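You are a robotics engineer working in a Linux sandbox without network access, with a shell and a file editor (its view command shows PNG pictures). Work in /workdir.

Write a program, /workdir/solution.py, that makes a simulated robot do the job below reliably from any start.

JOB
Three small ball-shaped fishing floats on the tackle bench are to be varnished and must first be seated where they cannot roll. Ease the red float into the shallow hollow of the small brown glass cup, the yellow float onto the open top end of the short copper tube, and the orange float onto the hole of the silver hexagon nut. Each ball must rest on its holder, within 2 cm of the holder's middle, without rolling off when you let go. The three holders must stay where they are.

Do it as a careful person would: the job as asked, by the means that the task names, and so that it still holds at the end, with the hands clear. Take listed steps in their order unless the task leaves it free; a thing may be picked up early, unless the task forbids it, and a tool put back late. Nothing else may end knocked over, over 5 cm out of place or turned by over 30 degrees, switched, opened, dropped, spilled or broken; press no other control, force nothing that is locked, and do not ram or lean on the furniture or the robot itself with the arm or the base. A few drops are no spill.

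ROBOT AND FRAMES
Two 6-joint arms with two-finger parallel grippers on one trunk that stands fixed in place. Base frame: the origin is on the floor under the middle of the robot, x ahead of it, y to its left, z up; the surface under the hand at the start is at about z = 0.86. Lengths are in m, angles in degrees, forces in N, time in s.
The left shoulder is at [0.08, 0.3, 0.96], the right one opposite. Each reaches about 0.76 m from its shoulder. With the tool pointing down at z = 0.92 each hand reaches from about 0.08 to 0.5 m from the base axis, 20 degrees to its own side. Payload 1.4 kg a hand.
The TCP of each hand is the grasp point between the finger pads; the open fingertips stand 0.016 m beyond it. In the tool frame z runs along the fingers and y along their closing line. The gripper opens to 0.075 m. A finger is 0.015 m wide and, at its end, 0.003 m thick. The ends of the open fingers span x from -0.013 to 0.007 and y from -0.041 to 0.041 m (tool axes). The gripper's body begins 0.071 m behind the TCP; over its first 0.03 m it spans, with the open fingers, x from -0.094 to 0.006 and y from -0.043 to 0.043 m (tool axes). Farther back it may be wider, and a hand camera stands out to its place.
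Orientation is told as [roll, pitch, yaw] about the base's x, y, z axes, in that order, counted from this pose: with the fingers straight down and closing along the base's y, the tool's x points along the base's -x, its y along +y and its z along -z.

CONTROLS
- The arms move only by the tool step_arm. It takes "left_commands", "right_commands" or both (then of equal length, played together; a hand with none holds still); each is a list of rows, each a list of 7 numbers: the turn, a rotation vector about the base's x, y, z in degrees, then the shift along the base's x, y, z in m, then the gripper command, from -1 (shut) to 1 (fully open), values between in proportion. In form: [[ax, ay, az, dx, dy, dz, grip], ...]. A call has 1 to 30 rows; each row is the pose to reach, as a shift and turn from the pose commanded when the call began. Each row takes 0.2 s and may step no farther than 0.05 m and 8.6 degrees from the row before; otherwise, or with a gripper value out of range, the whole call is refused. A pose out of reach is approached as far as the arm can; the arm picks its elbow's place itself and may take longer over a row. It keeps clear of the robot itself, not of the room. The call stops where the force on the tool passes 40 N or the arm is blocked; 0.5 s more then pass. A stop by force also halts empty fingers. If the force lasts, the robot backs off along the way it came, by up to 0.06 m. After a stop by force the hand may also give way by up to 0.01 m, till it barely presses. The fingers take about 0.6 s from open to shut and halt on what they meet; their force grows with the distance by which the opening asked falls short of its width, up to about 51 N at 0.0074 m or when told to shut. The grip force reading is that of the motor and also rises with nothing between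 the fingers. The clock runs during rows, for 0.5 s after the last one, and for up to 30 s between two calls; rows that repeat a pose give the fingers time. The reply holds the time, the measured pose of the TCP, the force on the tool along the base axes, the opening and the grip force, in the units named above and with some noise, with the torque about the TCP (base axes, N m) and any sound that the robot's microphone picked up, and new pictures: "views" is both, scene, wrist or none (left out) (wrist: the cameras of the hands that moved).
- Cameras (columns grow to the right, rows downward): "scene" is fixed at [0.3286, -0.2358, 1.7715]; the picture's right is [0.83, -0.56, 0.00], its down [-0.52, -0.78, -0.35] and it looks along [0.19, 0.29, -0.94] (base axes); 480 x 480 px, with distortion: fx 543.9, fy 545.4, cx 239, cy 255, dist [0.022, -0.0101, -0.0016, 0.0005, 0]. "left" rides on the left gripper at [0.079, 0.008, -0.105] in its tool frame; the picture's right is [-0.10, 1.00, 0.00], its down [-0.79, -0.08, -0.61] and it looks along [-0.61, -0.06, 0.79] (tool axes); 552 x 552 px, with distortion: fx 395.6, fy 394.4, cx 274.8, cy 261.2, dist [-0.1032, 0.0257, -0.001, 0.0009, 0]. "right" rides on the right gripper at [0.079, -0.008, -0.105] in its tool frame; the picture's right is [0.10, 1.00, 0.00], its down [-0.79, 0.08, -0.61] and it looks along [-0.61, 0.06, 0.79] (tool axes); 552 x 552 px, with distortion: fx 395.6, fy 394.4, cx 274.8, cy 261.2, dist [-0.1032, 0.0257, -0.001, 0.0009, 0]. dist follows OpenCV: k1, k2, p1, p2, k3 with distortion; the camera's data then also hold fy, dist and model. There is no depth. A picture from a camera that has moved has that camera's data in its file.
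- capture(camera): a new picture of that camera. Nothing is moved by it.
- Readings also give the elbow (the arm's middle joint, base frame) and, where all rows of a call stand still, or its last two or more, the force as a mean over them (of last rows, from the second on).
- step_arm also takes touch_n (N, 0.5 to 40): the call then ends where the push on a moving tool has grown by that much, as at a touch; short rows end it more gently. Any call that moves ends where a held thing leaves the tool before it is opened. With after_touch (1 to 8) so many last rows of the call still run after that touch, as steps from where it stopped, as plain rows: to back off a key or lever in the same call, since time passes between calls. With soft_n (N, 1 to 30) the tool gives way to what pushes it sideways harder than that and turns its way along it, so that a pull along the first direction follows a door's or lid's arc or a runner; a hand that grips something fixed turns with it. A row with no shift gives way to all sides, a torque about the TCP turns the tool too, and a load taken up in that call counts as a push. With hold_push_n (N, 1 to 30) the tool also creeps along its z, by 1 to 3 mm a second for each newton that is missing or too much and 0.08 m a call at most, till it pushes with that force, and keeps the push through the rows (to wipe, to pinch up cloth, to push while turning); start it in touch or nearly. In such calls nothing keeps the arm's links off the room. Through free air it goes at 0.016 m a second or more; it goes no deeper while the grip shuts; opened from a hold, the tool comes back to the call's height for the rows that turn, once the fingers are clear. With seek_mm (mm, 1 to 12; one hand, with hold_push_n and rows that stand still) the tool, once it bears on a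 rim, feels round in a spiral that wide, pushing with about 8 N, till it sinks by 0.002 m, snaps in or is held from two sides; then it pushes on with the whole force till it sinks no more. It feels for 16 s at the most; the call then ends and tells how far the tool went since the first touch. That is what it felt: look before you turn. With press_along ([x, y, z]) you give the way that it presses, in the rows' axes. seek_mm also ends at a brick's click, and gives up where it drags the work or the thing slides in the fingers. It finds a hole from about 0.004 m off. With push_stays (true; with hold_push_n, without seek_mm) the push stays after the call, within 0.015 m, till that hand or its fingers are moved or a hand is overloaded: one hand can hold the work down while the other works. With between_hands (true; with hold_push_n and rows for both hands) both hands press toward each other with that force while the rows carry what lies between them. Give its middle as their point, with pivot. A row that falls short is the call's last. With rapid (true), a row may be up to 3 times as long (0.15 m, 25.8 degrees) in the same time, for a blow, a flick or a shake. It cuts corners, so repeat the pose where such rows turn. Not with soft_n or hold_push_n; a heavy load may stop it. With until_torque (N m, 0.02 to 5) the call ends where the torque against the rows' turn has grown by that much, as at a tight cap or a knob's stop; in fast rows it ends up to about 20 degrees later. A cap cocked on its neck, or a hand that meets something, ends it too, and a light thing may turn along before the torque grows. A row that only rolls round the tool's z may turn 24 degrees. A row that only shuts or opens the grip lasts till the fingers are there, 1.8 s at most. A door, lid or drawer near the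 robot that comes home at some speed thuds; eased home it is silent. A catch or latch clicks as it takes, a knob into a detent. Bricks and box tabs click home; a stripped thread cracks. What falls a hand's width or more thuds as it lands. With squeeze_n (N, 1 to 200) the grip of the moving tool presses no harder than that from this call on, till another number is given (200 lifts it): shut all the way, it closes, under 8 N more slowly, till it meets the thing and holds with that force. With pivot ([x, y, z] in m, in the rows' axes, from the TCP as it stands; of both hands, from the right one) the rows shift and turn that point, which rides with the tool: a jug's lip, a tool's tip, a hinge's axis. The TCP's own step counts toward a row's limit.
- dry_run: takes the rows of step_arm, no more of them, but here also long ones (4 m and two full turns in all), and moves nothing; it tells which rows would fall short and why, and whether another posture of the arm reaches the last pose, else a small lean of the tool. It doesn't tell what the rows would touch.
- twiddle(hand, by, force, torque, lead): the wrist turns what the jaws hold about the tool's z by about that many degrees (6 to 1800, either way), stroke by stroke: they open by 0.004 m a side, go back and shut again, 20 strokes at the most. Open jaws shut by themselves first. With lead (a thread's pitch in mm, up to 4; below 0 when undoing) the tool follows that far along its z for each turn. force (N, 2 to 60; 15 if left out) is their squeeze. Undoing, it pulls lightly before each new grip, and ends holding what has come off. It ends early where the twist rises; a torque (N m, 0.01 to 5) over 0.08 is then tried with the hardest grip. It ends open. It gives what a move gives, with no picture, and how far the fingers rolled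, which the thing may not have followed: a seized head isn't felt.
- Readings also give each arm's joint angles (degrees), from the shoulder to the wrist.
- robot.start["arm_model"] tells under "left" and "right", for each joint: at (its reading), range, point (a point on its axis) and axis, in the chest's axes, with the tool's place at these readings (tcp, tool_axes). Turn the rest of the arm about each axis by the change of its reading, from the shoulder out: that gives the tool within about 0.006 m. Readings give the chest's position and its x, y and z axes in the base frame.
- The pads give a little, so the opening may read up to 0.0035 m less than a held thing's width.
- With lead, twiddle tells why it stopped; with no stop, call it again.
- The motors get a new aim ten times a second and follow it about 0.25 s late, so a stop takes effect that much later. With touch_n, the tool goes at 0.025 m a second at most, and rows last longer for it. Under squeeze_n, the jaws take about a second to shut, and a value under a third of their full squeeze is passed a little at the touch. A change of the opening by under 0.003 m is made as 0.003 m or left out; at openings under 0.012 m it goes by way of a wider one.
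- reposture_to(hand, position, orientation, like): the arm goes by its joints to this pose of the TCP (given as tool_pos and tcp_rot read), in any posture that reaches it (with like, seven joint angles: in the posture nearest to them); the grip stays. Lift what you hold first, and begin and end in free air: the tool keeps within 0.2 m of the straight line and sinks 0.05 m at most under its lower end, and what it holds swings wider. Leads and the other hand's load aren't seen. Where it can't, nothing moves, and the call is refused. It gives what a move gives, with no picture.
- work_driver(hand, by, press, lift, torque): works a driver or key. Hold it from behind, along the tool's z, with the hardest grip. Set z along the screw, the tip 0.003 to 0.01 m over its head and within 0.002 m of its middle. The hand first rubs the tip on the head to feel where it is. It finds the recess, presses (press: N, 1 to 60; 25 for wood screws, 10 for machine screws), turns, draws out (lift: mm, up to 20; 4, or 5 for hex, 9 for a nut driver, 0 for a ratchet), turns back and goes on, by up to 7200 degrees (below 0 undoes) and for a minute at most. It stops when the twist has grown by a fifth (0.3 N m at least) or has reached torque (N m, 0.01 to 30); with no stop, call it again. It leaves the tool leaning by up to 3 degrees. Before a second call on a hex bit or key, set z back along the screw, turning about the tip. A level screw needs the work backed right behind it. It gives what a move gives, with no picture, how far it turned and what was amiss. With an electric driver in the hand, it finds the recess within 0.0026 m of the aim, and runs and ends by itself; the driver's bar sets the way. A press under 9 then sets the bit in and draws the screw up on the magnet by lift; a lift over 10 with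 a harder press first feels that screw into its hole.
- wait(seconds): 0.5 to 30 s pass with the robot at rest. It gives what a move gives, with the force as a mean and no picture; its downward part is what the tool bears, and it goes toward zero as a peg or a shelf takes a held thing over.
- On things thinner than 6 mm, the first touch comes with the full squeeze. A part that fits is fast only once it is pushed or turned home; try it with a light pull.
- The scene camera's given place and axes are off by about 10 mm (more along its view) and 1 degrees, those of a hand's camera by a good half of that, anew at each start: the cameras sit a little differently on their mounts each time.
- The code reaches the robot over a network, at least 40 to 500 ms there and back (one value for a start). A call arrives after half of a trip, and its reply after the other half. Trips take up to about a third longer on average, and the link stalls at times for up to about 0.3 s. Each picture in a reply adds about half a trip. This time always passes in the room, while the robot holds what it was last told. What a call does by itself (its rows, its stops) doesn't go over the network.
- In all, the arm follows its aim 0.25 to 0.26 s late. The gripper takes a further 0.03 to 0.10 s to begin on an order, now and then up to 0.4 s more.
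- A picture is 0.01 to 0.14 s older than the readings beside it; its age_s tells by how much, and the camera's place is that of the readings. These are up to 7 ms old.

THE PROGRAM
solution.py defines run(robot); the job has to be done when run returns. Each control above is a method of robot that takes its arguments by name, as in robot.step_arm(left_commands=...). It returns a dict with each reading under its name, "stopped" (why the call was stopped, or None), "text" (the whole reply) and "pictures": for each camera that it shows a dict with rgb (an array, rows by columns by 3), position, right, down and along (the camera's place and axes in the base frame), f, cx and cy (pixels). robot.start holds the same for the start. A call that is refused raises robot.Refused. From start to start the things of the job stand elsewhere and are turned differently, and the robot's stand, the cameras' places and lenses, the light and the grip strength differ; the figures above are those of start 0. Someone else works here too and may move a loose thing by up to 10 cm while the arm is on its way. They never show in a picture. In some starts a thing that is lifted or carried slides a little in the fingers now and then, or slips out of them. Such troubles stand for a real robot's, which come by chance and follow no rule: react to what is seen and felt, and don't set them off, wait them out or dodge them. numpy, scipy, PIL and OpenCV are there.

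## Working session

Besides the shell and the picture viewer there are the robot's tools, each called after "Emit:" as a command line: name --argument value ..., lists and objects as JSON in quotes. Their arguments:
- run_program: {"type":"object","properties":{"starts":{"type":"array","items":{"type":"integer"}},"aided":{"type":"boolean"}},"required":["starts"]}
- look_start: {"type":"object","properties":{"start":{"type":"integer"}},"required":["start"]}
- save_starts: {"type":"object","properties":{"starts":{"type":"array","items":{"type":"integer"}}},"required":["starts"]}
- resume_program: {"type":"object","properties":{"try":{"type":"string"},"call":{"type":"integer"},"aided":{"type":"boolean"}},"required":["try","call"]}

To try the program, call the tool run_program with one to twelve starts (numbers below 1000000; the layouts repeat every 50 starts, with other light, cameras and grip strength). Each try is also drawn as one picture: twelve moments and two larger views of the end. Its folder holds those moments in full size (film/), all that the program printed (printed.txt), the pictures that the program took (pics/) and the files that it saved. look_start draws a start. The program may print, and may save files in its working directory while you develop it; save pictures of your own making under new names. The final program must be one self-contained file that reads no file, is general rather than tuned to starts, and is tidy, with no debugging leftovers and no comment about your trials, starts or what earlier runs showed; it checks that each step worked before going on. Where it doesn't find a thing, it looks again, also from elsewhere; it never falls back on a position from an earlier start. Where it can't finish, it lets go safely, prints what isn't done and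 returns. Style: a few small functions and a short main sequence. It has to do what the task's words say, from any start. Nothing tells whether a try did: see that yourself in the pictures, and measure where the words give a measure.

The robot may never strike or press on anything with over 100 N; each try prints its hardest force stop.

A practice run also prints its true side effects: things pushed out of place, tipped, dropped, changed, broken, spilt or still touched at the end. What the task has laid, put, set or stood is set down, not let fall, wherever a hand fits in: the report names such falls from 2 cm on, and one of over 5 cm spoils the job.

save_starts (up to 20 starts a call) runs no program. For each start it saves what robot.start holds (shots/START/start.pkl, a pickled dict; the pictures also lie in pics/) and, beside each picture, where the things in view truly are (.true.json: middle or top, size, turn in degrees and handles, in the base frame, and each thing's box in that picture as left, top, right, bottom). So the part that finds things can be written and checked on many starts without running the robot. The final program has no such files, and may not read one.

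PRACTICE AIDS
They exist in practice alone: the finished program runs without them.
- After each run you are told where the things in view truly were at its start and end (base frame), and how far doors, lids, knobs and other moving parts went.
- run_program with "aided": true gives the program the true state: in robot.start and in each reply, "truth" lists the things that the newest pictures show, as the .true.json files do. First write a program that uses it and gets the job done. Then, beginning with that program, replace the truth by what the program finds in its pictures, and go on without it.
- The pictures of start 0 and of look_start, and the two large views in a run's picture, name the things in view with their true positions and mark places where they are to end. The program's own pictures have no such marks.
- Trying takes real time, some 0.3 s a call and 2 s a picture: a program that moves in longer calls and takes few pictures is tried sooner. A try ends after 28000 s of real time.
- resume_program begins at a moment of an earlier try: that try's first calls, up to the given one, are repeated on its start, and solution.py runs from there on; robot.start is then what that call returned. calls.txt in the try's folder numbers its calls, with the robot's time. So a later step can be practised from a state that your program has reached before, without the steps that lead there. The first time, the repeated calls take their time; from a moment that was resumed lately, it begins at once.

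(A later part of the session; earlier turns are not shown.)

```bash
cd /workdir && sed -n '421,1200p' dev/cand.py
```

```text
        score, spot, _ = view.locate(self.colour, expected, 0.028, [part @ self.axes.T for part in self.model])
        if score > 0.8:
            change, sight = spot - expected, unit(spot - view.eye)
            self.hold = self.hold + (change - 0.6 * sight * (change @ sight)) @ self.axes


# ---------------------------------------------------------------- knowing the bench

def assign(hits):
    """Shares the places out among the things so that they fit best together: {name: place}."""
    sites, table = [], np.zeros((len(hits), len(TINTS)))
    places = {}
    for score, name, place, site in sorted(hits, key=lambda hit: -hit[0]):
        row = next((k for k, other in enumerate(sites) if apart(site, other) < 0.022), len(sites))
        if row == len(sites):
            sites.append(site)
        if (row, name) not in places:
            places[row, name] = place
            table[row, list(TINTS).index(name)] = score
    pairs = zip(*linear_sum_assignment(table, maximize=True))
    return {list(TINTS)[column]: places[row, list(TINTS)[column]] for row, column in pairs if table[row, column] > 0}


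class Bench:
    """Where things stand as the scene camera tells it, and the shift from there to the arms' reckoning."""

    def __init__(self, robot):
        self.robot = robot
        self.places = {}
        self.stems = dict.fromkeys(HOLDER, UP)
        self.seated, self.rough = set(), set()
        self.refuted = []
        self.clutter = np.zeros((0, 4))
        self.shift = np.zeros(3)
        self.registered = False

    def where(self, name):
        return self.places[name] + self.shift

    def seat(self, colour):
        return self.places[HOLDER[colour]] + HEIGHT["float"] * UP

    def merit(self, name, score, place):
        """A hit's score beyond the least, with what is known of that place already."""
        stayed = name in self.places and apart(place, self.places[name]) < 0.02
        refuted = sum(other == name and apart(place, spot) < 0.02 for other, spot in self.refuted)
        return score - (2.1 if name in HOLDER else 1.75) + 0.2 * stayed - 0.4 * refuted - 0.5 * (abs(place[1]) > 0.38)

    def survey(self):
        view = View(self.robot.capture(camera="scene")["pictures"]["scene"])
        hits = []
        for name in TINTS:
            for score, spot in view.sweep(name, (1,)):
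                place = view.at_height(spot, BENCH_Z + HEIGHT[kind(name)])
                hits.append((self.merit(name, score, place), name, place, view.at_height(spot, BENCH_Z + 0.02)))
        found = assign([hit for hit in hits if hit[0] > 0])
        for colour, holder in HOLDER.items():
            self.note(view, colour, found.get(colour), found.get(holder))
        self.map_clutter(view)

    def note(self, view, colour, place, holder_place):
        """Records a float and its holder, and whether the one rests on the other."""
        holder = HOLDER[colour]
        if place is None and colour in self.seated:
            if holder_place is None or apart(holder_place, self.places[holder]) > 0.02:
                return
        self.seated.discard(colour)
        self.places.pop(colour, None)
        if place is not None:
            self.places[colour] = place
            self.rough.discard(colour)
            if holder in self.places:
                top = self.places[holder]
                on_top = apart(view.at_height(place, top[2] + HEIGHT["float"]), top) < 0.013
                if on_top and view.shows("bore", top[None])[0] < 0.5:
                    self.seated.add(colour)
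                    return
        if holder_place is not None:
            self.places[holder] = holder_place
            self.rough.discard(holder)

    def map_clutter(self, view):
        """Marks what is not bare wood, but for the job's things and the floor; what is bulky may be tall."""
        grid = np.moveaxis(np.mgrid[0.33:0.8:0.01, -0.5:0.5:0.01, BENCH_Z + 0.008:BENCH_Z + 0.009][..., 0], 0, -1)
        covered = view.shows("bare", grid) < 0.2
        covered[:np.argmax(covered[:, 30:70].mean(1) < 0.3) + 2] = False
        for place in self.places.values():
            covered &= apart(grid, view.at_height(place, BENCH_Z + 0.008)) > 0.032
        solid = cv2.morphologyEx(np.uint8(covered), cv2.MORPH_CLOSE, np.ones((3, 3)))
        bulky = cv2.dilate(cv2.erode(solid, np.ones((8, 8))), np.ones((13, 13)))
        self.clutter = np.dstack([grid[..., :2], 0.004 + 0.016 * bulky, BENCH_Z + 0.02 + 0.15 * bulky])[covered]

    def register(self, name, spot):
        """A close sighting mends a roughly known place, tells that a thing was moved, or measures the shift."""
        if name in self.rough:
            self.places[name] = self.places[name] + (spot - self.where(name)) * FLAT
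        elif self.registered and apart(spot, self.where(name)) > 0.03:
            self.registered = False
            raise Setback(f"{label(name)} is not where it was")
        else:
            self.shift, self.registered = spot - self.places[name], True

    def refute(self, name):
        self.refuted.append((name, self.places.pop(name)))
        self.registered = False

    def obstacles(self, *spared):
        """Upright cylinders (x, y, radius, top) for everything but the spared things."""
        rows = list(self.clutter)
        for name in self.places.keys() - set(spared):
            place = self.seat(name) if name in self.seated else self.places[name]
            tiers = FLOAT_TIERS if name in HOLDER else [(RADIUS[name], 0)]
            rows += [[*place[:2], radius, place[2] + top] for radius, top in tiers]
        return np.array(rows + [[0, 0, 0, BENCH_Z]])

    def ceiling(self):
        """The height at which the hand passes over all small things."""
        return self.obstacles()[len(self.clutter):, 3].max(initial=BENCH_Z + 0.034) + self.shift[2] + 0.048


def glimpses(view, name):
    """(score, place) of the likeliest matches for a thing in a hand camera's view from afar."""
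    z = BENCH_Z + HEIGHT[kind(name)]
    for _, spot in sorted(view.sweep(name, np.linspace(0.85, 1.15, 7)), key=lambda hit: -hit[0])[:3]:
        score, spot, _ = view.locate(name, view.at_height(spot, z), 0.045)
        if score > 1.3 and abs(spot[2] - z) < 0.045:
            yield score + view.on_bare_wood(spot), spot * FLAT + z * UP


def search_with_hands(arms, bench, name):
    """Looks over the bench with the hand cameras for a thing that the scene camera does not show."""
    hits = []
    for arm in arms:
        for heading in (-45, -20, 10):
            axes = tool_axes(heading * arm.side, 32)
            arm.move(SHOULDER[arm.hand] + 0.29 * unit(axes[:, 2] * FLAT) + 0.13 * UP, axes, 0.04, views="wrist")
            hits += [(score, spot - bench.shift * FLAT) for score, spot in glimpses(arm.look(), name)]
        arm.park()
    ruled_out = [*bench.places.values(), *(place for other, place in bench.refuted if other == name)]
    hits = [hit for hit in hits if all(apart(hit[1], place) > 0.03 for place in ruled_out)]
    if not hits:
        bench.refuted = [(other, place) for other, place in bench.refuted if other != name]
        raise Setback(f"{label(name)} is nowhere to be seen")
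    bench.places[name] = max(hits, key=lambda hit: hit[0])[1]
    bench.rough.add(name)


# ---------------------------------------------------------------- planning

def stretch(hand, tcp, axes):
    """Distance from shoulder to wrist; the arm is straight at 0.516 m."""
    wrist = tcp + axes @ [-0.0436, 0, -0.1665] - SHOULDER[hand]
    out = unit(wrist * FLAT)
    return np.linalg.norm(wrist - 0.074 * unit(out * (axes[:, 2] @ out) + UP * axes[2, 2]) - 0.02 * out)


def under_camera(height, axes):
    """The gap from the hand camera down to the bench with the TCP that high above it."""
    return height + axes[2] @ HAND[0, :3] - HAND[0, 3]


def swept(tcp, axes, way, laden):
    """Balls (x, y, z, radius) that cover the hand on its way in, below which it may dip between two steps."""
    for back in (0, 0.02, 0.04, 0.06, 0.085):
        finger = FINGER + [0, RADIUS["float"] if laden and back else PICK_OPENING / 2, 0, 0]
        balls = np.vstack([HAND, finger, finger * [1, -1, 1, 1]])
        yield np.c_[tcp - back * way - min(0.3 * back, 0.012) * UP + balls[:, :3] @ axes.T, balls[:, 3]]


def clearance(balls, obstacles):
    """The least gap between balls and upright cylinders."""
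    aside = apart(balls[:, None], obstacles) - obstacles[:, 2]
    above = balls[:, None, 2] - obstacles[:, 3]
    gaps = np.hypot(np.maximum(aside, 0), np.maximum(above, 0)) + np.minimum(np.maximum(aside, above), 0)
    return (gaps.min(1) - balls[:, 3]).min()


def postures(arm, bench, place, obstacles, tried, laden):
    """(cost, lean, tool axes) of the ways in which the arm can hold a float at that place."""
    out = place + bench.shift - SHOULDER[arm.hand]
    distances = apart(obstacles[:, :3], place)
    near = obstacles[distances < distances.min() + 0.25]
    ways = []
    for lean in range(24, 65, 2):
        for swing in range(-55, 56, 10):
            axes = tool_axes(np.degrees(np.arctan2(out[1], out[0])) + swing, lean)
            tcp = place - axes @ GRASP
            reach = stretch(arm.hand, tcp + bench.shift, axes @ arm.skew.T)
            below = under_camera(tcp[2] - BENCH_Z, axes)
            if reach < 0.535 and below > -0.001:
                way = way_in(arm.hand, place + bench.shift, axes, laden)
                gap = min(clearance(np.vstack([*swept(tcp, axes, way, laden)]), near), below + 0.005)
                cost = ((max(0, 0.02 - gap) / 0.006) ** 2 + (max(0, reach - 0.49) / 0.012) ** 2 + (swing / 30) ** 2
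                        + ((lean - 34) / 15) ** 2 + 3 * sum(other[:, 2] @ axes[:, 2] > 0.985 for other in tried))
                ways.append((cost, lean, axes))
    return ways


def best_transfer(arms, bench, colour, start, goal, tried):
    """The cheapest (cost, arm, axes to pick, axes to put down).

    A float that lies on its side is gripped along or across its stem; equal leans keep any float level.
    """
    best = (np.inf, None, None, None)
    for arm in arms:
        puts = postures(arm, bench, goal, bench.obstacles(colour, HOLDER[colour]), tried, laden=True)
        picks = postures(arm, bench, start, bench.obstacles(colour), tried, laden=False) if puts else []
        for pick_cost, pick_lean, pick in picks:
            pick_cost += 40 * ((bench.stems[colour] @ pick[:, 1]) * np.cross(bench.stems[colour], pick[:, 1])[2]) ** 2
            for put_cost, put_lean, put in puts:
                cost = pick_cost + put_cost + ((pick_lean - put_lean) / 3) ** 2
                if cost < best[0]:
                    best = cost, arm, pick, put
    return best


def free_place(bench):
    """The place in the middle of the bench, where both arms reach, that is farthest from other things."""
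    places = np.mgrid[0.43:0.5:0.02, -0.1:0.11:0.02, BENCH_Z + HEIGHT["float"]:BENCH_Z + 0.02].reshape(3, -1).T
    return places[apart(places[:, None], bench.obstacles()[:, :3]).min(1).argmax()]


def plan(arms, bench, colour, tried):
    """(arm, axes to pick, axes to put down, stopover); a stopover hands the float over to the other arm."""
    start, goal = bench.places[colour], bench.seat(colour)
    cost, *direct = best_transfer(arms, bench, colour, start, goal, tried)
    if cost > 30:
        stopover = free_place(bench)
        relay_cost, *relay = best_transfer(arms, bench, colour, start, stopover, tried)
        if relay_cost + best_transfer(arms, bench, colour, stopover, goal, tried)[0] + 20 < cost:
            return *relay, stopover
    if cost == np.inf:
        raise Setback(f"{label(colour)} or its holder is out of reach")
    return *direct, None


# ---------------------------------------------------------------- steps

def stand_off(arm, bench, spot, axes):
    """Brings the hand behind and above spot, from where its camera sees it."""
    back = 0.06 + 0.002 * (np.degrees(np.arccos(-axes[2, 2])) - 30)
    tcp = spot - axes @ arm.hold - back * unit(axes[:, 2] * FLAT) + 0.08 * UP
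    tcp[2] = max(tcp[2], bench.ceiling())
    arm.move(tcp, axes, 0.025 if arm.colour else 0.04, views="wrist")


def sight(arm, bench, name):
    """Finds a thing with the hand camera near where the scene camera showed it."""
    try:
        spot, model = arm.see(name, bench.where(name), 0.055, 1.2)
    except Unseen:
        bench.refute(name)
        raise
    bench.register(name, spot)
    return spot, model


def advance(arm, name, spot, back, axes):
    """One step of the way in, ending back short of the thing; the tool leans further if its reach asks for it."""
    for _ in range(10):
        tcp, leant = spot - arm.aim(axes), axes @ Rotation.from_euler("y", -1, degrees=True).as_matrix()
        height = tcp[2] - spot[2] + HEIGHT[kind(name)]
        if stretch(arm.hand, tcp, axes @ arm.skew.T) > 0.51 and under_camera(height, leant) > 0.001:
            axes = leant
    step = min(0.005 + 0.55 * np.linalg.norm(back), 0.015)
    arm.move(spot - arm.aim(axes) - back, axes, step, views="wrist")


def close_in(arm, name, spot, axes, known=None):
    """Steps down the slope to a thing, aiming anew by the hand camera after each step."""
    way = way_in(arm.hand, spot, axes, laden=bool(arm.colour))
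    for gap, doubt in ((0.085, 0.03), (0.042, 0.018)):
        advance(arm, name, spot, gap * way, axes)
        spot, _ = arm.see(name, spot, doubt, 1.0, known)
        axes = arm.axes
    for gap, least in ((0.019, 0.7), (0.007, 0), (0, 0), (0, 0)):
        advance(arm, name, spot, gap * way, arm.axes)
        spot = arm.follow(name, spot, least, known)
        missing = spot - arm.aim(arm.axes) - arm.tcp
        if np.linalg.norm(missing - gap * way) > 0.016:
            break
        if gap == 0 and missing[2] > -0.0025 and apart(missing, 0) < 0.0045:
            break
    if np.linalg.norm(missing) > 0.008:
        raise Setback(f"the {arm.hand} hand did not get to {label(name)}")
    return spot


def pick_up(arm, bench, colour, spot, model, axes):
    """Grasps the float and lifts it."""
    arm.opening = PICK_OPENING
    spot = close_in(arm, colour, spot, axes, model)
    _, spot, _ = arm.find(colour, spot, 0.012, 0.8, model)
    if np.linalg.norm(spot - arm.tcp - arm.aim(arm.axes)) > 0.011:
        raise Setback(f"{label(colour)} is not between the fingers")
    bench.register(colour, spot)
    arm.set_fingers(0)
    if not 0.024 < arm.width < 0.038:
        raise Setback(f"the fingers have no square grip on {label(colour)}")
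    arm.colour, arm.origin = colour, (spot, arm.axes)
    arm.hold, arm.up = (spot - arm.tcp) @ arm.axes * [1, 0, 1], UP @ arm.axes
    arm.model = [part @ arm.axes for part in model]
    arm.rise(bench.ceiling())


def let_go(arm):
    arm.colour, arm.hold = None, GRASP
    arm.set_fingers(max(arm.width + 0.022, 0.052))


def seat_float(arm, bench, axes):
    """Carries the float to its holder, eases its foot onto the holder's middle and lets go."""
    colour, holder = arm.colour, HOLDER[arm.colour]
    stand_off(arm, bench, bench.seat(colour) + bench.shift, axes)
    spot, _ = sight(arm, bench, holder)
    close_in(arm, holder, spot, axes)
    let_go(arm)
    bench.places[colour] = bench.seat(colour)
    bench.seated.add(colour)


def set_down(arm, bench, spot, axes):
    """Stands the float on the bare bench."""
    arm.rise(bench.ceiling())
    stand_off(arm, bench, spot, axes)
    way = way_in(arm.hand, spot, axes, laden=False)
    for gap in (0.085, 0.04, 0.015, 0.005, 0):
        arm.move(spot - arm.axes @ arm.hold - gap * way, step=0.012)
    let_go(arm)


def clear_away(arm, bench):
    """Opens the hand and takes it up, back the way it came and aside."""
    if arm.opening < 0.04:
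        let_go(arm)
    if not arm.parked:
        arm.rise(bench.ceiling())
        if arm.tcp[0] > 0.52:
            arm.move(arm.tcp - (arm.tcp[0] - 0.47) * unit(arm.axes[:, 2] * FLAT) + 0.015 * UP)
        arm.park()


def worked(step, *arguments):
    """Runs a step and tells whether it went through."""
    try:
        step(*arguments)
        return True
    except Setback as setback:
        print(f"Setback: {setback}")
        return False


def withdraw(arm, bench):
    """Puts back what the hand still holds and clears it away."""
    for _ in range(2):
        if arm.colour:
            worked(set_down, arm, bench, *arm.origin)
    for _ in range(3):
        if worked(clear_away, arm, bench):
            break


def wake(arm):
    """Takes the arm out of the scene camera's view; on the way its own camera learns the fingertips."""
    arm.move(arm.tcp + 0.09 * UP, views="wrist")
    arm.look()
    arm.park(views="wrist")
    arm.look()


def transfer(arms, bench, colour, tried):
    """One attempt to bring a float to its holder; the plan is made again after the first close look."""
    for name in (colour, HOLDER[colour]):
        if name not in bench.places:
            search_with_hands(arms, bench, name)
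    for _ in range(2):
        arm, pick, put, stopover = plan(arms, bench, colour, tried)
        withdraw(arms[1 - arms.index(arm)], bench)
        stand_off(arm, bench, bench.where(colour), pick)
        spot, model = sight(arm, bench, colour)
        bench.stems[colour] = stem(model)
    tried.append(pick)
    pick_up(arm, bench, colour, spot, model, pick)
    tried[-1] = put
    if stopover is None:
        seat_float(arm, bench, put)
    else:
        set_down(arm, bench, stopover + bench.shift, put)


def run(robot):
    arms, bench = [Arm(robot, hand) for hand in SHOULDER], Bench(robot)
    for arm in arms:
        worked(wake, arm)
    attempts, tried = dict.fromkeys(HOLDER, 0), {colour: [] for colour in HOLDER}
    while True:
        bench.survey()
        colour = next((c for c in HOLDER if c not in bench.seated and attempts[c] < ATTEMPTS), None)
        if colour is None:
            break
        attempts[colour] += 1
        worked(transfer, arms, bench, colour, tried[colour])
        for arm in arms:
            withdraw(arm, bench)
    for colour, holder in HOLDER.items():
        print(f"The {colour} float {'rests' if colour in bench.seated else 'is NOT seated'} on the {holder}.")
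```

Emit:
run_program --starts '[40,41,42,43,44,45,46,47,48,49]'

```text
start 40: the program ran to its end; ended at 230 s after 79 calls; force stops 0; side effects: none; picture: runs/029_start40/film.png
truly, at the start (base frame, m): bobber middle [0.495, 0.018, 0.876], turned -29.0 degrees; copper coupler middle [0.7, 0.14, 0.877], turned 30.0 degrees; bobber middle [0.418, -0.029, 0.876], turned -116.0 degrees; caster cup middle [0.623, -0.001, 0.866], turned 1.0 degrees; bobber middle [0.418, -0.198, 0.876], turned -156.0 degrees; hex nut middle [0.746, -0.235, 0.865], turned 102.0 degrees; reel cloth middle [0.47, -0.36, 0.86], its own corners [[0.563, -0.457, 0.86], [0.556, -0.257, 0.86], [0.377, -0.263, 0.86], [0.384, -0.463, 0.86]], 100% lying open; paint brush middle [0.47, 0.23, 0.868], turned 90.0 degrees; sanding block middle [0.51, 0.45, 0.875], turned 90.0 degrees; middle top tackle chest drawer middle [0.615, 0.305, 0.702], slid to 0.0 (shut 0.0, open 0.385); spooler crank middle [0.67, 0.366, 0.977], turned to 0.0 degrees (shut 0.0, open 360.0); varnish tin middle [0.72, -0.31, 0.895], turned 0.0 degrees; right top tackle chest drawer middle [0.614, -0.109, 0.703], slid to 0.0 (shut 0.0, open 0.385); middle second tackle chest drawer middle [0.615, 0.305, 0.517], slid to 0.0 (shut 0.0, open 0.385); dock sign middle [0.47, -0.73, 0.88], turned -90.0 degrees; battery pack middle [0.82, -0.19, 0.905], turned 0.0 degrees
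truly, at the end (base frame, m): bobber middle [0.698, 0.14, 0.91], turned 1.0 degrees; copper coupler middle [0.7, 0.14, 0.877], turned 30.0 degrees; bobber middle [0.622, -0.002, 0.888], turned -126.0 degrees; caster cup middle [0.623, -0.001, 0.866], turned 1.0 degrees; bobber middle [0.798, -0.245, 0.875], turned 49.0 degrees; hex nut middle [0.746, -0.235, 0.865], turned 102.0 degrees; reel cloth middle [0.47, -0.36, 0.86], its own corners [[0.563, -0.457, 0.86], [0.556, -0.257, 0.86], [0.377, -0.263, 0.86], [0.384, -0.463, 0.86]], 100% lying open; paint brush middle [0.47, 0.23, 0.868], turned 90.0 degrees; dock sign middle [0.47, -0.73, 0.88], turned -90.0 degrees; spooler crank middle [0.67, 0.366, 0.977], turned to 0.0 degrees (shut 0.0, open 360.0)
truly, parts that move: middle top tackle chest drawer slides from 0 (shut) to 385 (open) mm: 0 at the start, 0 to 0 on the way, 0 at the end; spooler crank turns from 0 (shut) to 360 (open) degrees: 0 at the start, 0 to 0 on the way, 0 at the end; right top tackle chest drawer slides from 0 (shut) to 385 (open) mm: 0 at the start, 0 to 0 on the way, 0 at the end; middle second tackle chest drawer slides from 0 (shut) to 385 (open) mm: 0 at the start, 0 to 0 on the way, 0 at the end; aerator switch turns from 0 (shut) to 50 (open) degrees: -0 at the start, -0 to -0 on the way, -0 at the end; charger switch turns from 0 (shut) to 50 (open) degrees: -0 at the start, -0 to -0 on the way, -0 at the end; right second tackle chest drawer slides from 0 (shut) to 385 (open) mm: 0 at the start, 0 to 0 on the way, 0 at the end; dock lamp switch turns from 0 (shut) to 50 (open) degrees: -0 at the start, -0 to -0 on the way, -0 at the end
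Setback: the orange float or its holder is out of reach
Setback: the orange float or its holder is out of reach
Setback: the orange float or its holder is out of reach
Setback: the orange float or its holder is out of reach
Setback: the orange float or its holder is out of reach
The red float rests on the cup.
The yellow float rests on the tube.
The orange float is NOT seated on the nut.

start 41: the program ran to its end; ended at 209 s after 80 calls; force stops 0; side effects: none; picture: runs/029_start41/film.png
truly, at the start (base frame, m): bobber middle [0.497, -0.064, 0.876], turned 22.0 degrees; copper coupler middle [0.568, 0.187, 0.877], turned -51.0 degrees; bobber middle [0.566, -0.056, 0.876], turned 169.0 degrees; caster cup middle [0.696, 0.014, 0.866], turned 114.0 degrees; bobber middle [0.376, -0.241, 0.876], turned 64.0 degrees; hex nut middle [0.67, -0.236, 0.865], turned 150.0 degrees; reel cloth middle [0.47, -0.41, 0.86], its own corners [[0.563, -0.507, 0.86], [0.556, -0.307, 0.86], [0.377, -0.313, 0.86], [0.384, -0.513, 0.86]], 100% lying open; paint brush middle [0.43, 0.209, 0.868], turned 90.0 degrees; sanding block middle [0.47, 0.429, 0.875], turned 90.0 degrees; varnish tin middle [0.68, -0.331, 0.895], turned 0.0 degrees; right top tackle chest drawer middle [0.614, -0.159, 0.703], slid to 0.0 (shut 0.0, open 0.385); middle top tackle chest drawer middle [0.615, 0.255, 0.702], slid to 0.0 (shut 0.0, open 0.385); dock lamp switch middle [0.795, -0.431, 0.938], turned to -0.0 degrees (shut 0.0, open 50.0); battery pack middle [0.82, -0.24, 0.905], turned 0.0 degrees; charger switch middle [0.75, -0.04, 0.879], turned to -0.0 degrees (shut 0.0, open 50.0)
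truly, at the end (base frame, m): bobber middle [0.568, 0.188, 0.91], turned 89.0 degrees; copper coupler middle [0.568, 0.187, 0.877], turned -51.0 degrees; bobber middle [0.697, 0.011, 0.888], turned 107.0 degrees; caster cup middle [0.696, 0.014, 0.866], turned 114.0 degrees; bobber middle [0.671, -0.235, 0.886], turned 60.0 degrees; hex nut middle [0.67, -0.236, 0.865], turned 150.0 degrees; reel cloth middle [0.47, -0.41, 0.86], its own corners [[0.563, -0.507, 0.86], [0.556, -0.307, 0.86], [0.377, -0.313, 0.86], [0.384, -0.513, 0.86]], 100% lying open; paint brush middle [0.43, 0.209, 0.868], turned 90.0 degrees; spooler crank middle [0.67, 0.316, 0.977], turned to 0.0 degrees (shut 0.0, open 360.0); dock sign middle [0.47, -0.78, 0.88], turned -90.0 degrees; varnish tin middle [0.68, -0.331, 0.895], turned 0.0 degrees
truly, parts that move: right top tackle chest drawer slides from 0 (shut) to 385 (open) mm: 0 at the start, 0 to 0 on the way, 0 at the end; middle top tackle chest drawer slides from 0 (shut) to 385 (open) mm: 0 at the start, 0 to 0 on the way, 0 at the end; dock lamp switch turns from 0 (shut) to 50 (open) degrees: -0 at the start, -0 to -0 on the way, -0 at the end; charger switch turns from 0 (shut) to 50 (open) degrees: -0 at the start, -0 to -0 on the way, -0 at the end; spooler crank turns from 0 (shut) to 360 (open) degrees: 0 at the start, 0 to 0 on the way, 0 at the end; right second tackle chest drawer slides from 0 (shut) to 385 (open) mm: 0 at the start, 0 to 0 on the way, 0 at the end
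Setback: the left hand's camera does not see the red float
The red float rests on the cup.
The yellow float rests on the tube.
The orange float rests on the nut.

start 42: the program ran to its end; ended at 182 s after 73 calls; force stops 0; side effects: none; picture: runs/029_start42/film.png
truly, at the start (base frame, m): bobber middle [0.453, -0.047, 0.876], turned 104.0 degrees; copper coupler middle [0.571, 0.118, 0.877], turned -36.0 degrees; bobber middle [0.413, -0.156, 0.876], turned -114.0 degrees; caster cup middle [0.623, 0.033, 0.866], turned -40.0 degrees; bobber middle [0.327, -0.187, 0.876], turned 91.0 degrees; hex nut middle [0.515, -0.231, 0.865], turned -141.0 degrees; paint brush middle [0.38, 0.185, 0.868], turned 90.0 degrees; sanding block middle [0.42, 0.405, 0.875], turned 90.0 degrees; reel cloth middle [0.42, -0.46, 0.86], its own corners [[0.513, -0.557, 0.86], [0.506, -0.357, 0.86], [0.327, -0.363, 0.86], [0.334, -0.563, 0.86]], 100% lying open; varnish tin middle [0.63, -0.355, 0.895], turned 0.0 degrees; spooler crank middle [0.62, 0.266, 0.977], turned to 0.0 degrees (shut 0.0, open 360.0); middle top tackle chest drawer middle [0.565, 0.205, 0.702], slid to 0.0 (shut 0.0, open 0.385); charger switch middle [0.7, -0.09, 0.879], turned to -0.0 degrees (shut 0.0, open 50.0); battery pack middle [0.77, -0.29, 0.905], turned 0.0 degrees; dock lamp switch middle [0.745, -0.455, 0.938], turned to -0.0 degrees (shut 0.0, open 50.0); right second tackle chest drawer middle [0.564, -0.209, 0.518], slid to 0.0 (shut 0.0, open 0.385)
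truly, at the end (base frame, m): bobber middle [0.572, 0.117, 0.91], turned 142.0 degrees; copper coupler middle [0.571, 0.118, 0.877], turned -35.0 degrees; bobber middle [0.624, 0.029, 0.888], turned -84.0 degrees; caster cup middle [0.623, 0.033, 0.866], turned -40.0 degrees; bobber middle [0.515, -0.23, 0.886], turned 72.0 degrees; reel cloth middle [0.42, -0.46, 0.86], its own corners [[0.513, -0.557, 0.86], [0.506, -0.357, 0.86], [0.327, -0.363, 0.86], [0.334, -0.563, 0.86]], 100% lying open; paint brush middle [0.38, 0.185, 0.868], turned 90.0 degrees; varnish tin middle [0.63, -0.355, 0.895], turned 0.0 degrees; spooler crank middle [0.62, 0.266, 0.977], turned to 0.0 degrees (shut 0.0, open 360.0); dock sign middle [0.42, -0.83, 0.88], turned -90.0 degrees
truly, parts that move: spooler crank turns from 0 (shut) to 360 (open) degrees: 0 at the start, 0 to 0 on the way, 0 at the end; middle top tackle chest drawer slides from 0 (shut) to 385 (open) mm: 0 at the start, 0 to 0 on the way, 0 at the end; charger switch turns from 0 (shut) to 50 (open) degrees: -0 at the start, -0 to -0 on the way, -0 at the end; dock lamp switch turns from 0 (shut) to 50 (open) degrees: -0 at the start, -0 to -0 on the way, -0 at the end; right second tackle chest drawer slides from 0 (shut) to 385 (open) mm: 0 at the start, 0 to 0 on the way, 0 at the end; right top tackle chest drawer slides from 0 (shut) to 385 (open) mm: 0 at the start, 0 to 0 on the way, 0 at the end; left top tackle chest drawer slides from 0 (shut) to 385 (open) mm: 0 at the start, 0 to 0 on the way, 0 at the end
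Setback: the left hand's camera does not see the red float
The red float rests on the cup.
The yellow float rests on the tube.
The orange float rests on the nut.

start 43: the program ran to its end; ended at 168 s after 70 calls; force stops 0; side effects: none; picture: runs/029_start43/film.png
truly, at the start (base frame, m): bobber middle [0.487, 0.128, 0.876], turned -168.0 degrees; copper coupler middle [0.615, 0.321, 0.877], turned -68.0 degrees; bobber middle [0.388, 0.032, 0.876], turned 96.0 degrees; caster cup middle [0.714, 0.028, 0.866], turned 93.0 degrees; bobber middle [0.543, -0.162, 0.876], turned -76.0 degrees; hex nut middle [0.641, -0.08, 0.865], turned -79.0 degrees; paint brush middle [0.43, 0.341, 0.868], turned 90.0 degrees; reel cloth middle [0.47, -0.31, 0.86], its own corners [[0.563, -0.407, 0.86], [0.556, -0.207, 0.86], [0.377, -0.213, 0.86], [0.384, -0.413, 0.86]], 100% lying open; sanding block middle [0.47, 0.561, 0.875], turned 90.0 degrees; middle top tackle chest drawer middle [0.615, 0.355, 0.702], slid to 0.0 (shut 0.0, open 0.385); varnish tin middle [0.68, -0.199, 0.895], turned 0.0 degrees; spooler crank middle [0.67, 0.416, 0.977], turned to 0.0 degrees (shut 0.0, open 360.0); right top tackle chest drawer middle [0.614, -0.059, 0.703], slid to 0.0 (shut 0.0, open 0.385); dock lamp switch middle [0.795, -0.299, 0.938], turned to -0.0 degrees (shut 0.0, open 50.0); charger switch middle [0.75, 0.06, 0.879], turned to -0.0 degrees (shut 0.0, open 50.0); middle second tackle chest drawer middle [0.615, 0.355, 0.517], slid to 0.0 (shut 0.0, open 0.385)
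truly, at the end (base frame, m): bobber middle [0.615, 0.322, 0.91], turned -144.0 degrees; copper coupler middle [0.615, 0.321, 0.877], turned -67.0 degrees; bobber middle [0.715, 0.028, 0.888], turned 121.0 degrees; caster cup middle [0.714, 0.028, 0.866], turned 93.0 degrees; bobber middle [0.645, -0.078, 0.886], turned -68.0 degrees; hex nut middle [0.641, -0.08, 0.865], turned -79.0 degrees; paint brush middle [0.43, 0.341, 0.868], turned 90.0 degrees; sanding block middle [0.47, 0.561, 0.875], turned 90.0 degrees; reel cloth middle [0.47, -0.31, 0.86], its own corners [[0.563, -0.407, 0.86], [0.556, -0.207, 0.86], [0.377, -0.213, 0.86], [0.384, -0.413, 0.86]], 100% lying open; dock sign middle [0.47, -0.68, 0.88], turned -90.0 degrees; spooler crank middle [0.67, 0.416, 0.977], turned to 0.0 degrees (shut 0.0, open 360.0)
truly, parts that move: middle top tackle chest drawer slides from 0 (shut) to 385 (open) mm: 0 at the start, 0 to 0 on the way, 0 at the end; spooler crank turns from 0 (shut) to 360 (open) degrees: 0 at the start, 0 to 0 on the way, 0 at the end; right top tackle chest drawer slides from 0 (shut) to 385 (open) mm: 0 at the start, 0 to 0 on the way, 0 at the end; dock lamp switch turns from 0 (shut) to 50 (open) degrees: -0 at the start, -0 to -0 on the way, -0 at the end; charger switch turns from 0 (shut) to 50 (open) degrees: -0 at the start, -0 to -0 on the way, -0 at the end; middle second tackle chest drawer slides from 0 (shut) to 385 (open) mm: 0 at the start, 0 to 0 on the way, 0 at the end; right second tackle chest drawer slides from 0 (shut) to 385 (open) mm: 0 at the start, 0 to 0 on the way, 0 at the end
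The red float rests on the cup.
The yellow float rests on the tube.
The orange float rests on the nut.

start 44: the program ran to its end; ended at 176 s after 76 calls; force stops 0; side effects: none; picture: runs/029_start44/film.png
truly, at the start (base frame, m): bobber middle [0.568, 0.019, 0.876], turned -47.0 degrees; copper coupler middle [0.722, 0.253, 0.877], turned -141.0 degrees; bobber middle [0.443, 0.035, 0.876], turned 49.0 degrees; caster cup middle [0.605, 0.129, 0.866], turned 136.0 degrees; bobber middle [0.479, -0.254, 0.876], turned 129.0 degrees; hex nut middle [0.625, -0.208, 0.865], turned -54.0 degrees; paint brush middle [0.43, 0.242, 0.868], turned 90.0 degrees; reel cloth middle [0.47, -0.41, 0.86], its own corners [[0.563, -0.507, 0.86], [0.556, -0.307, 0.86], [0.377, -0.313, 0.86], [0.384, -0.513, 0.86]], 100% lying open; sanding block middle [0.47, 0.462, 0.875], turned 90.0 degrees; varnish tin middle [0.68, -0.298, 0.895], turned 0.0 degrees; right top tackle chest drawer middle [0.614, -0.159, 0.703], slid to 0.0 (shut 0.0, open 0.385); middle top tackle chest drawer middle [0.615, 0.255, 0.702], slid to 0.0 (shut 0.0, open 0.385); spooler crank middle [0.67, 0.316, 0.977], turned to 0.0 degrees (shut 0.0, open 360.0); dock lamp switch middle [0.795, -0.398, 0.938], turned to -0.0 degrees (shut 0.0, open 50.0); battery pack middle [0.82, -0.24, 0.905], turned 0.0 degrees; charger switch middle [0.75, -0.04, 0.879], turned to -0.0 degrees (shut 0.0, open 50.0)
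truly, at the end (base frame, m): bobber middle [0.724, 0.253, 0.91], turned 25.0 degrees; copper coupler middle [0.722, 0.253, 0.877], turned -141.0 degrees; bobber middle [0.607, 0.129, 0.888], turned 67.0 degrees; caster cup middle [0.605, 0.129, 0.866], turned 136.0 degrees; bobber middle [0.631, -0.207, 0.886], turned 121.0 degrees; hex nut middle [0.625, -0.208, 0.865], turned -54.0 degrees; sanding block middle [0.47, 0.462, 0.875], turned 90.0 degrees; reel cloth middle [0.47, -0.41, 0.86], its own corners [[0.563, -0.507, 0.86], [0.556, -0.307, 0.86], [0.377, -0.313, 0.86], [0.384, -0.513, 0.86]], 100% lying open; paint brush middle [0.43, 0.242, 0.868], turned 90.0 degrees; spooler crank middle [0.67, 0.316, 0.977], turned to 0.0 degrees (shut 0.0, open 360.0); dock sign middle [0.47, -0.78, 0.88], turned -90.0 degrees; varnish tin middle [0.68, -0.298, 0.895], turned 0.0 degrees
truly, parts that move: right top tackle chest drawer slides from 0 (shut) to 385 (open) mm: 0 at the start, 0 to 0 on the way, 0 at the end; middle top tackle chest drawer slides from 0 (shut) to 385 (open) mm: 0 at the start, 0 to 0 on the way, 0 at the end; spooler crank turns from 0 (shut) to 360 (open) degrees: 0 at the start, 0 to 0 on the way, 0 at the end; dock lamp switch turns from 0 (shut) to 50 (open) degrees: -0 at the start, -0 to -0 on the way, -0 at the end; charger switch turns from 0 (shut) to 50 (open) degrees: -0 at the start, -0 to -0 on the way, -0 at the end; right second tackle chest drawer slides from 0 (shut) to 385 (open) mm: 0 at the start, 0 to 0 on the way, 0 at the end; middle second tackle chest drawer slides from 0 (shut) to 385 (open) mm: 0 at the start, 0 to 0 on the way, 0 at the end
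Setback: the left hand's camera does not see the yellow float
The red float rests on the cup.
The yellow float rests on the tube.
The orange float rests on the nut.

start 45: the program ran to its end; ended at 161 s after 70 calls; force stops 0; side effects: none; picture: runs/029_start45/film.png
truly, at the start (base frame, m): bobber middle [0.471, 0.064, 0.876], turned -148.0 degrees; copper coupler middle [0.582, 0.166, 0.877], turned 50.0 degrees; bobber middle [0.475, -0.016, 0.876], turned -158.0 degrees; caster cup middle [0.645, 0.04, 0.866], turned 96.0 degrees; bobber middle [0.533, -0.043, 0.876], turned -127.0 degrees; hex nut middle [0.595, -0.18, 0.865], turned 40.0 degrees; reel cloth middle [0.47, -0.36, 0.86], its own corners [[0.563, -0.457, 0.86], [0.556, -0.257, 0.86], [0.377, -0.263, 0.86], [0.384, -0.463, 0.86]], 100% lying open; paint brush middle [0.516, 0.23, 0.868], turned 90.0 degrees; middle top tackle chest drawer middle [0.615, 0.305, 0.702], slid to 0.0 (shut 0.0, open 0.385); spooler crank middle [0.67, 0.366, 0.977], turned to 0.0 degrees (shut 0.0, open 360.0); right top tackle chest drawer middle [0.614, -0.109, 0.703], slid to 0.0 (shut 0.0, open 0.385); varnish tin middle [0.766, -0.31, 0.895], turned 0.0 degrees; middle second tackle chest drawer middle [0.615, 0.305, 0.517], slid to 0.0 (shut 0.0, open 0.385); battery pack middle [0.82, -0.19, 0.905], turned 0.0 degrees
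truly, at the end (base frame, m): bobber middle [0.581, 0.168, 0.91], turned -131.0 degrees; copper coupler middle [0.582, 0.166, 0.877], turned 50.0 degrees; bobber middle [0.645, 0.04, 0.888], turned -175.0 degrees; caster cup middle [0.645, 0.04, 0.866], turned 96.0 degrees; bobber middle [0.594, -0.18, 0.886], turned -144.0 degrees; hex nut middle [0.595, -0.18, 0.865], turned 40.0 degrees; reel cloth middle [0.47, -0.36, 0.86], its own corners [[0.563, -0.457, 0.86], [0.556, -0.257, 0.86], [0.377, -0.263, 0.86], [0.384, -0.463, 0.86]], 100% lying open; sanding block middle [0.556, 0.45, 0.875], turned 90.0 degrees; paint brush middle [0.516, 0.23, 0.868], turned 90.0 degrees; dock sign middle [0.47, -0.73, 0.88], turned -90.0 degrees; spooler crank middle [0.67, 0.366, 0.977], turned to 0.0 degrees (shut 0.0, open 360.0)
truly, parts that move: middle top tackle chest drawer slides from 0 (shut) to 385 (open) mm: 0 at the start, 0 to 0 on the way, 0 at the end; spooler crank turns from 0 (shut) to 360 (open) degrees: 0 at the start, 0 to 0 on the way, 0 at the end; right top tackle chest drawer slides from 0 (shut) to 385 (open) mm: 0 at the start, 0 to 0 on the way, 0 at the end; middle second tackle chest drawer slides from 0 (shut) to 385 (open) mm: 0 at the start, 0 to 0 on the way, 0 at the end; charger switch turns from 0 (shut) to 50 (open) degrees: -0 at the start, -0 to -0 on the way, -0 at the end; right second tackle chest drawer slides from 0 (shut) to 385 (open) mm: 0 at the start, 0 to 0 on the way, 0 at the end; dock lamp switch turns from 0 (shut) to 50 (open) degrees: -0 at the start, -0 to -0 on the way, -0 at the end
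The red float rests on the cup.
The yellow float rests on the tube.
The orange float rests on the nut.

start 46: the program ran to its end; ended at 190 s after 80 calls; force stops 0; side effects: none; picture: runs/029_start46/film.png
truly, at the start (base frame, m): bobber middle [0.359, 0.071, 0.876], turned 138.0 degrees; copper coupler middle [0.607, 0.265, 0.877], turned -31.0 degrees; bobber middle [0.46, 0.037, 0.876], turned -85.0 degrees; caster cup middle [0.517, -0.023, 0.866], turned -130.0 degrees; bobber middle [0.439, -0.228, 0.876], turned 157.0 degrees; hex nut middle [0.658, -0.082, 0.865], turned 40.0 degrees; reel cloth middle [0.42, -0.36, 0.86], its own corners [[0.513, -0.457, 0.86], [0.506, -0.257, 0.86], [0.327, -0.263, 0.86], [0.334, -0.463, 0.86]], 100% lying open; paint brush middle [0.38, 0.293, 0.868], turned 90.0 degrees; varnish tin middle [0.63, -0.247, 0.895], turned 0.0 degrees; sanding block middle [0.42, 0.513, 0.875], turned 90.0 degrees; right top tackle chest drawer middle [0.564, -0.109, 0.703], slid to 0.0 (shut 0.0, open 0.385); middle top tackle chest drawer middle [0.565, 0.305, 0.702], slid to 0.0 (shut 0.0, open 0.385); spooler crank middle [0.62, 0.366, 0.977], turned to 0.0 degrees (shut 0.0, open 360.0); battery pack middle [0.77, -0.19, 0.905], turned 0.0 degrees; dock lamp middle [0.771, -0.318, 1.0], turned -90.0 degrees; dock sign middle [0.42, -0.73, 0.88], turned -90.0 degrees
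truly, at the end (base frame, m): bobber middle [0.608, 0.266, 0.91], turned -173.0 degrees; copper coupler middle [0.607, 0.265, 0.877], turned -31.0 degrees; bobber middle [0.517, -0.023, 0.888], turned -110.0 degrees; caster cup middle [0.517, -0.023, 0.866], turned -130.0 degrees; bobber middle [0.66, -0.082, 0.886], turned 169.0 degrees; sanding block middle [0.42, 0.513, 0.875], turned 90.0 degrees; paint brush middle [0.38, 0.293, 0.868], turned 90.0 degrees; reel cloth middle [0.42, -0.36, 0.86], its own corners [[0.513, -0.457, 0.86], [0.506, -0.257, 0.86], [0.327, -0.263, 0.86], [0.334, -0.463, 0.86]], 100% lying open; spooler crank middle [0.62, 0.366, 0.977], turned to 0.0 degrees (shut 0.0, open 360.0); dock sign middle [0.42, -0.73, 0.88], turned -90.0 degrees; varnish tin middle [0.63, -0.247, 0.895], turned 0.0 degrees; aerator switch middle [0.66, -0.625, 0.891], turned to -0.0 degrees (shut 0.0, open 50.0)
truly, parts that move: right top tackle chest drawer slides from 0 (shut) to 385 (open) mm: 0 at the start, 0 to 0 on the way, 0 at the end; middle top tackle chest drawer slides from 0 (shut) to 385 (open) mm: 0 at the start, 0 to 0 on the way, 0 at the end; spooler crank turns from 0 (shut) to 360 (open) degrees: 0 at the start, 0 to 0 on the way, 0 at the end; aerator switch turns from 0 (shut) to 50 (open) degrees: -0 at the start, -0 to -0 on the way, -0 at the end; charger switch turns from 0 (shut) to 50 (open) degrees: -0 at the start, -0 to -0 on the way, -0 at the end; right second tackle chest drawer slides from 0 (shut) to 385 (open) mm: 0 at the start, 0 to 0 on the way, 0 at the end; dock lamp switch turns from 0 (shut) to 50 (open) degrees: -0 at the start, -0 to -0 on the way, -0 at the end
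Setback: the red float slipped out of the fingers
The red float rests on the cup.
The yellow float rests on the tube.
The orange float rests on the nut.

start 47: the program ran to its end; ended at 196 s after 77 calls; force stops 0; side effects: none; picture: runs/029_start47/film.png
truly, at the start (base frame, m): bobber middle [0.472, -0.018, 0.876], turned -136.0 degrees; copper coupler middle [0.659, 0.297, 0.877], turned -135.0 degrees; bobber middle [0.405, -0.026, 0.876], turned -61.0 degrees; caster cup middle [0.611, -0.086, 0.866], turned -13.0 degrees; bobber middle [0.44, -0.193, 0.876], turned 136.0 degrees; hex nut middle [0.561, -0.234, 0.865], turned 74.0 degrees; reel cloth middle [0.42, -0.36, 0.86], its own corners [[0.513, -0.457, 0.86], [0.506, -0.257, 0.86], [0.327, -0.263, 0.86], [0.334, -0.463, 0.86]], 100% lying open; paint brush middle [0.414, 0.23, 0.868], turned 90.0 degrees; sanding block middle [0.454, 0.45, 0.875], turned 90.0 degrees; varnish tin middle [0.664, -0.31, 0.895], turned 0.0 degrees; right top tackle chest drawer middle [0.564, -0.109, 0.703], slid to 0.0 (shut 0.0, open 0.385); middle top tackle chest drawer middle [0.565, 0.305, 0.702], slid to 0.0 (shut 0.0, open 0.385); spooler crank middle [0.62, 0.366, 0.977], turned to 0.0 degrees (shut 0.0, open 360.0); battery pack middle [0.77, -0.19, 0.905], turned 0.0 degrees; dock lamp switch middle [0.779, -0.41, 0.938], turned to -0.0 degrees (shut 0.0, open 50.0); charger switch middle [0.7, 0.01, 0.879], turned to -0.0 degrees (shut 0.0, open 50.0)
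truly, at the end (base frame, m): bobber middle [0.659, 0.296, 0.91], turned -71.0 degrees; copper coupler middle [0.659, 0.297, 0.877], turned -135.0 degrees; bobber middle [0.614, -0.086, 0.888], turned -97.0 degrees; caster cup middle [0.611, -0.086, 0.866], turned -13.0 degrees; bobber middle [0.561, -0.234, 0.886], turned 124.0 degrees; hex nut middle [0.561, -0.234, 0.865], turned 74.0 degrees; sanding block middle [0.454, 0.45, 0.875], turned 90.0 degrees; reel cloth middle [0.42, -0.36, 0.86], its own corners [[0.513, -0.457, 0.86], [0.506, -0.257, 0.86], [0.327, -0.263, 0.86], [0.334, -0.463, 0.86]], 100% lying open; paint brush middle [0.414, 0.23, 0.868], turned 90.0 degrees; spooler crank middle [0.62, 0.366, 0.977], turned to 0.0 degrees (shut 0.0, open 360.0); dock sign middle [0.42, -0.73, 0.88], turned -90.0 degrees; varnish tin middle [0.664, -0.31, 0.895], turned 0.0 degrees; aerator switch middle [0.66, -0.625, 0.891], turned to -0.0 degrees (shut 0.0, open 50.0)
truly, parts that move: right top tackle chest drawer slides from 0 (shut) to 385 (open) mm: 0 at the start, 0 to 0 on the way, 0 at the end; middle top tackle chest drawer slides from 0 (shut) to 385 (open) mm: 0 at the start, 0 to 0 on the way, 0 at the end; spooler crank turns from 0 (shut) to 360 (open) degrees: 0 at the start, 0 to 0 on the way, 0 at the end; dock lamp switch turns from 0 (shut) to 50 (open) degrees: -0 at the start, -0 to -0 on the way, -0 at the end; charger switch turns from 0 (shut) to 50 (open) degrees: -0 at the start, -0 to -0 on the way, -0 at the end; aerator switch turns from 0 (shut) to 50 (open) degrees: -0 at the start, -0 to -0 on the way, -0 at the end
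Setback: the right hand's camera does not see the red float
The red float rests on the cup.
The yellow float rests on the tube.
The orange float rests on the nut.

start 48: the program ran to its end; ended at 140 s after 53 calls; force stops 0; side effects: none; picture: runs/029_start48/film.png
truly, at the start (base frame, m): bobber middle [0.562, 0.078, 0.876], turned -173.0 degrees; copper coupler middle [0.651, 0.188, 0.877], turned -29.0 degrees; bobber middle [0.491, -0.072, 0.876], turned 119.0 degrees; caster cup middle [0.803, -0.069, 0.866], turned 96.0 degrees; bobber middle [0.485, -0.152, 0.876], turned -139.0 degrees; hex nut middle [0.616, -0.193, 0.865], turned 51.0 degrees; reel cloth middle [0.47, -0.31, 0.86], its own corners [[0.563, -0.407, 0.86], [0.556, -0.207, 0.86], [0.377, -0.213, 0.86], [0.384, -0.413, 0.86]], 100% lying open; paint brush middle [0.512, 0.28, 0.868], turned 90.0 degrees; sanding block middle [0.552, 0.5, 0.875], turned 90.0 degrees; middle top tackle chest drawer middle [0.615, 0.355, 0.702], slid to 0.0 (shut 0.0, open 0.385); spooler crank middle [0.67, 0.416, 0.977], turned to 0.0 degrees (shut 0.0, open 360.0); varnish tin middle [0.762, -0.26, 0.895], turned 0.0 degrees; dock sign middle [0.47, -0.68, 0.88], turned -90.0 degrees; charger switch middle [0.75, 0.06, 0.879], turned to -0.0 degrees (shut 0.0, open 50.0); middle second tackle chest drawer middle [0.615, 0.355, 0.517], slid to 0.0 (shut 0.0, open 0.385)
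truly, at the end (base frame, m): bobber middle [0.649, 0.185, 0.91], turned -160.0 degrees; copper coupler middle [0.651, 0.188, 0.877], turned -29.0 degrees; bobber middle [0.491, -0.072, 0.876], turned 119.0 degrees; caster cup middle [0.803, -0.069, 0.866], turned 96.0 degrees; bobber middle [0.616, -0.193, 0.886], turned -149.0 degrees; reel cloth middle [0.47, -0.31, 0.86], its own corners [[0.563, -0.407, 0.86], [0.556, -0.207, 0.86], [0.377, -0.213, 0.86], [0.384, -0.413, 0.86]], 100% lying open; paint brush middle [0.512, 0.28, 0.868], turned 90.0 degrees; sanding block middle [0.552, 0.5, 0.875], turned 90.0 degrees; dock sign middle [0.47, -0.68, 0.88], turned -90.0 degrees; spooler crank middle [0.67, 0.416, 0.977], turned to 0.0 degrees (shut 0.0, open 360.0)
truly, parts that move: middle top tackle chest drawer slides from 0 (shut) to 385 (open) mm: 0 at the start, 0 to 0 on the way, 0 at the end; spooler crank turns from 0 (shut) to 360 (open) degrees: 0 at the start, 0 to 0 on the way, 0 at the end; charger switch turns from 0 (shut) to 50 (open) degrees: -0 at the start, -0 to -0 on the way, -0 at the end; middle second tackle chest drawer slides from 0 (shut) to 385 (open) mm: 0 at the start, 0 to 0 on the way, 0 at the end; right top tackle chest drawer slides from 0 (shut) to 385 (open) mm: 0 at the start, 0 to 0 on the way, 0 at the end; right second tackle chest drawer slides from 0 (shut) to 385 (open) mm: 0 at the start, 0 to 0 on the way, 0 at the end; dock lamp switch turns from 0 (shut) to 50 (open) degrees: -0 at the start, -0 to -0 on the way, -0 at the end
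Setback: the red float or its holder is out of reach
Setback: the red float or its holder is out of reach
Setback: the red float or its holder is out of reach
Setback: the red float or its holder is out of reach
Setback: the red float or its holder is out of reach
Setback: the red float or its holder is out of reach
The red float is NOT seated on the cup.
The yellow float rests on the tube.
The orange float rests on the nut.

start 49: the program ran to its end; ended at 397 s after 153 calls; force stops 0; side effects: none; picture: runs/029_start49/film.png
truly, at the start (base frame, m): bobber middle [0.523, -0.011, 0.876], turned -104.0 degrees; copper coupler middle [0.706, 0.129, 0.877], turned 151.0 degrees; bobber middle [0.387, -0.024, 0.876], turned -74.0 degrees; caster cup middle [0.695, 0.011, 0.866], turned -75.0 degrees; bobber middle [0.507, -0.127, 0.876], turned -102.0 degrees; hex nut middle [0.689, -0.195, 0.865], turned -52.0 degrees; reel cloth middle [0.47, -0.36, 0.86], its own corners [[0.563, -0.457, 0.86], [0.556, -0.257, 0.86], [0.377, -0.263, 0.86], [0.384, -0.463, 0.86]], 100% lying open; paint brush middle [0.43, 0.184, 0.868], turned 90.0 degrees; sanding block middle [0.47, 0.404, 0.875], turned 90.0 degrees; varnish tin middle [0.68, -0.356, 0.895], turned 0.0 degrees; right top tackle chest drawer middle [0.614, -0.109, 0.703], slid to 0.0 (shut 0.0, open 0.385); middle top tackle chest drawer middle [0.615, 0.305, 0.702], slid to 0.0 (shut 0.0, open 0.385); spooler crank middle [0.67, 0.366, 0.977], turned to 0.0 degrees (shut 0.0, open 360.0); battery pack middle [0.82, -0.19, 0.905], turned 0.0 degrees
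truly, at the end (base frame, m): bobber middle [0.709, 0.129, 0.909], turned 90.0 degrees; copper coupler middle [0.708, 0.129, 0.877], turned 151.0 degrees; bobber middle [0.701, 0.009, 0.888], turned -106.0 degrees; caster cup middle [0.699, 0.011, 0.866], turned -76.0 degrees; bobber middle [0.687, -0.196, 0.886], turned -98.0 degrees; sanding block middle [0.47, 0.404, 0.875], turned 90.0 degrees; reel cloth middle [0.47, -0.36, 0.86], its own corners [[0.563, -0.457, 0.86], [0.556, -0.257, 0.86], [0.377, -0.263, 0.86], [0.384, -0.463, 0.86]], 100% lying open; paint brush middle [0.43, 0.184, 0.868], turned 90.0 degrees; dock sign middle [0.47, -0.73, 0.88], turned -90.0 degrees; spooler crank middle [0.67, 0.366, 0.977], turned to 0.0 degrees (shut 0.0, open 360.0); varnish tin middle [0.68, -0.356, 0.895], turned 0.0 degrees; middle top tackle chest drawer middle [0.615, 0.305, 0.702], slid to 0.0 (shut 0.0, open 0.385)
truly, parts that move: right top tackle chest drawer slides from 0 (shut) to 385 (open) mm: 0 at the start, 0 to 0 on the way, 0 at the end; middle top tackle chest drawer slides from 0 (shut) to 385 (open) mm: 0 at the start, 0 to 0 on the way, 0 at the end; spooler crank turns from 0 (shut) to 360 (open) degrees: 0 at the start, 0 to 0 on the way, 0 at the end; charger switch turns from 0 (shut) to 50 (open) degrees: -0 at the start, -0 to -0 on the way, -0 at the end; right second tackle chest drawer slides from 0 (shut) to 385 (open) mm: 0 at the start, 0 to 0 on the way, 0 at the end; middle second tackle chest drawer slides from 0 (shut) to 385 (open) mm: 0 at the start, 0 to 0 on the way, 0 at the end
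Setback: the yellow float slipped out of the fingers
The red float rests on the cup.
The yellow float rests on the tube.
The orange float rests on the nut.
```

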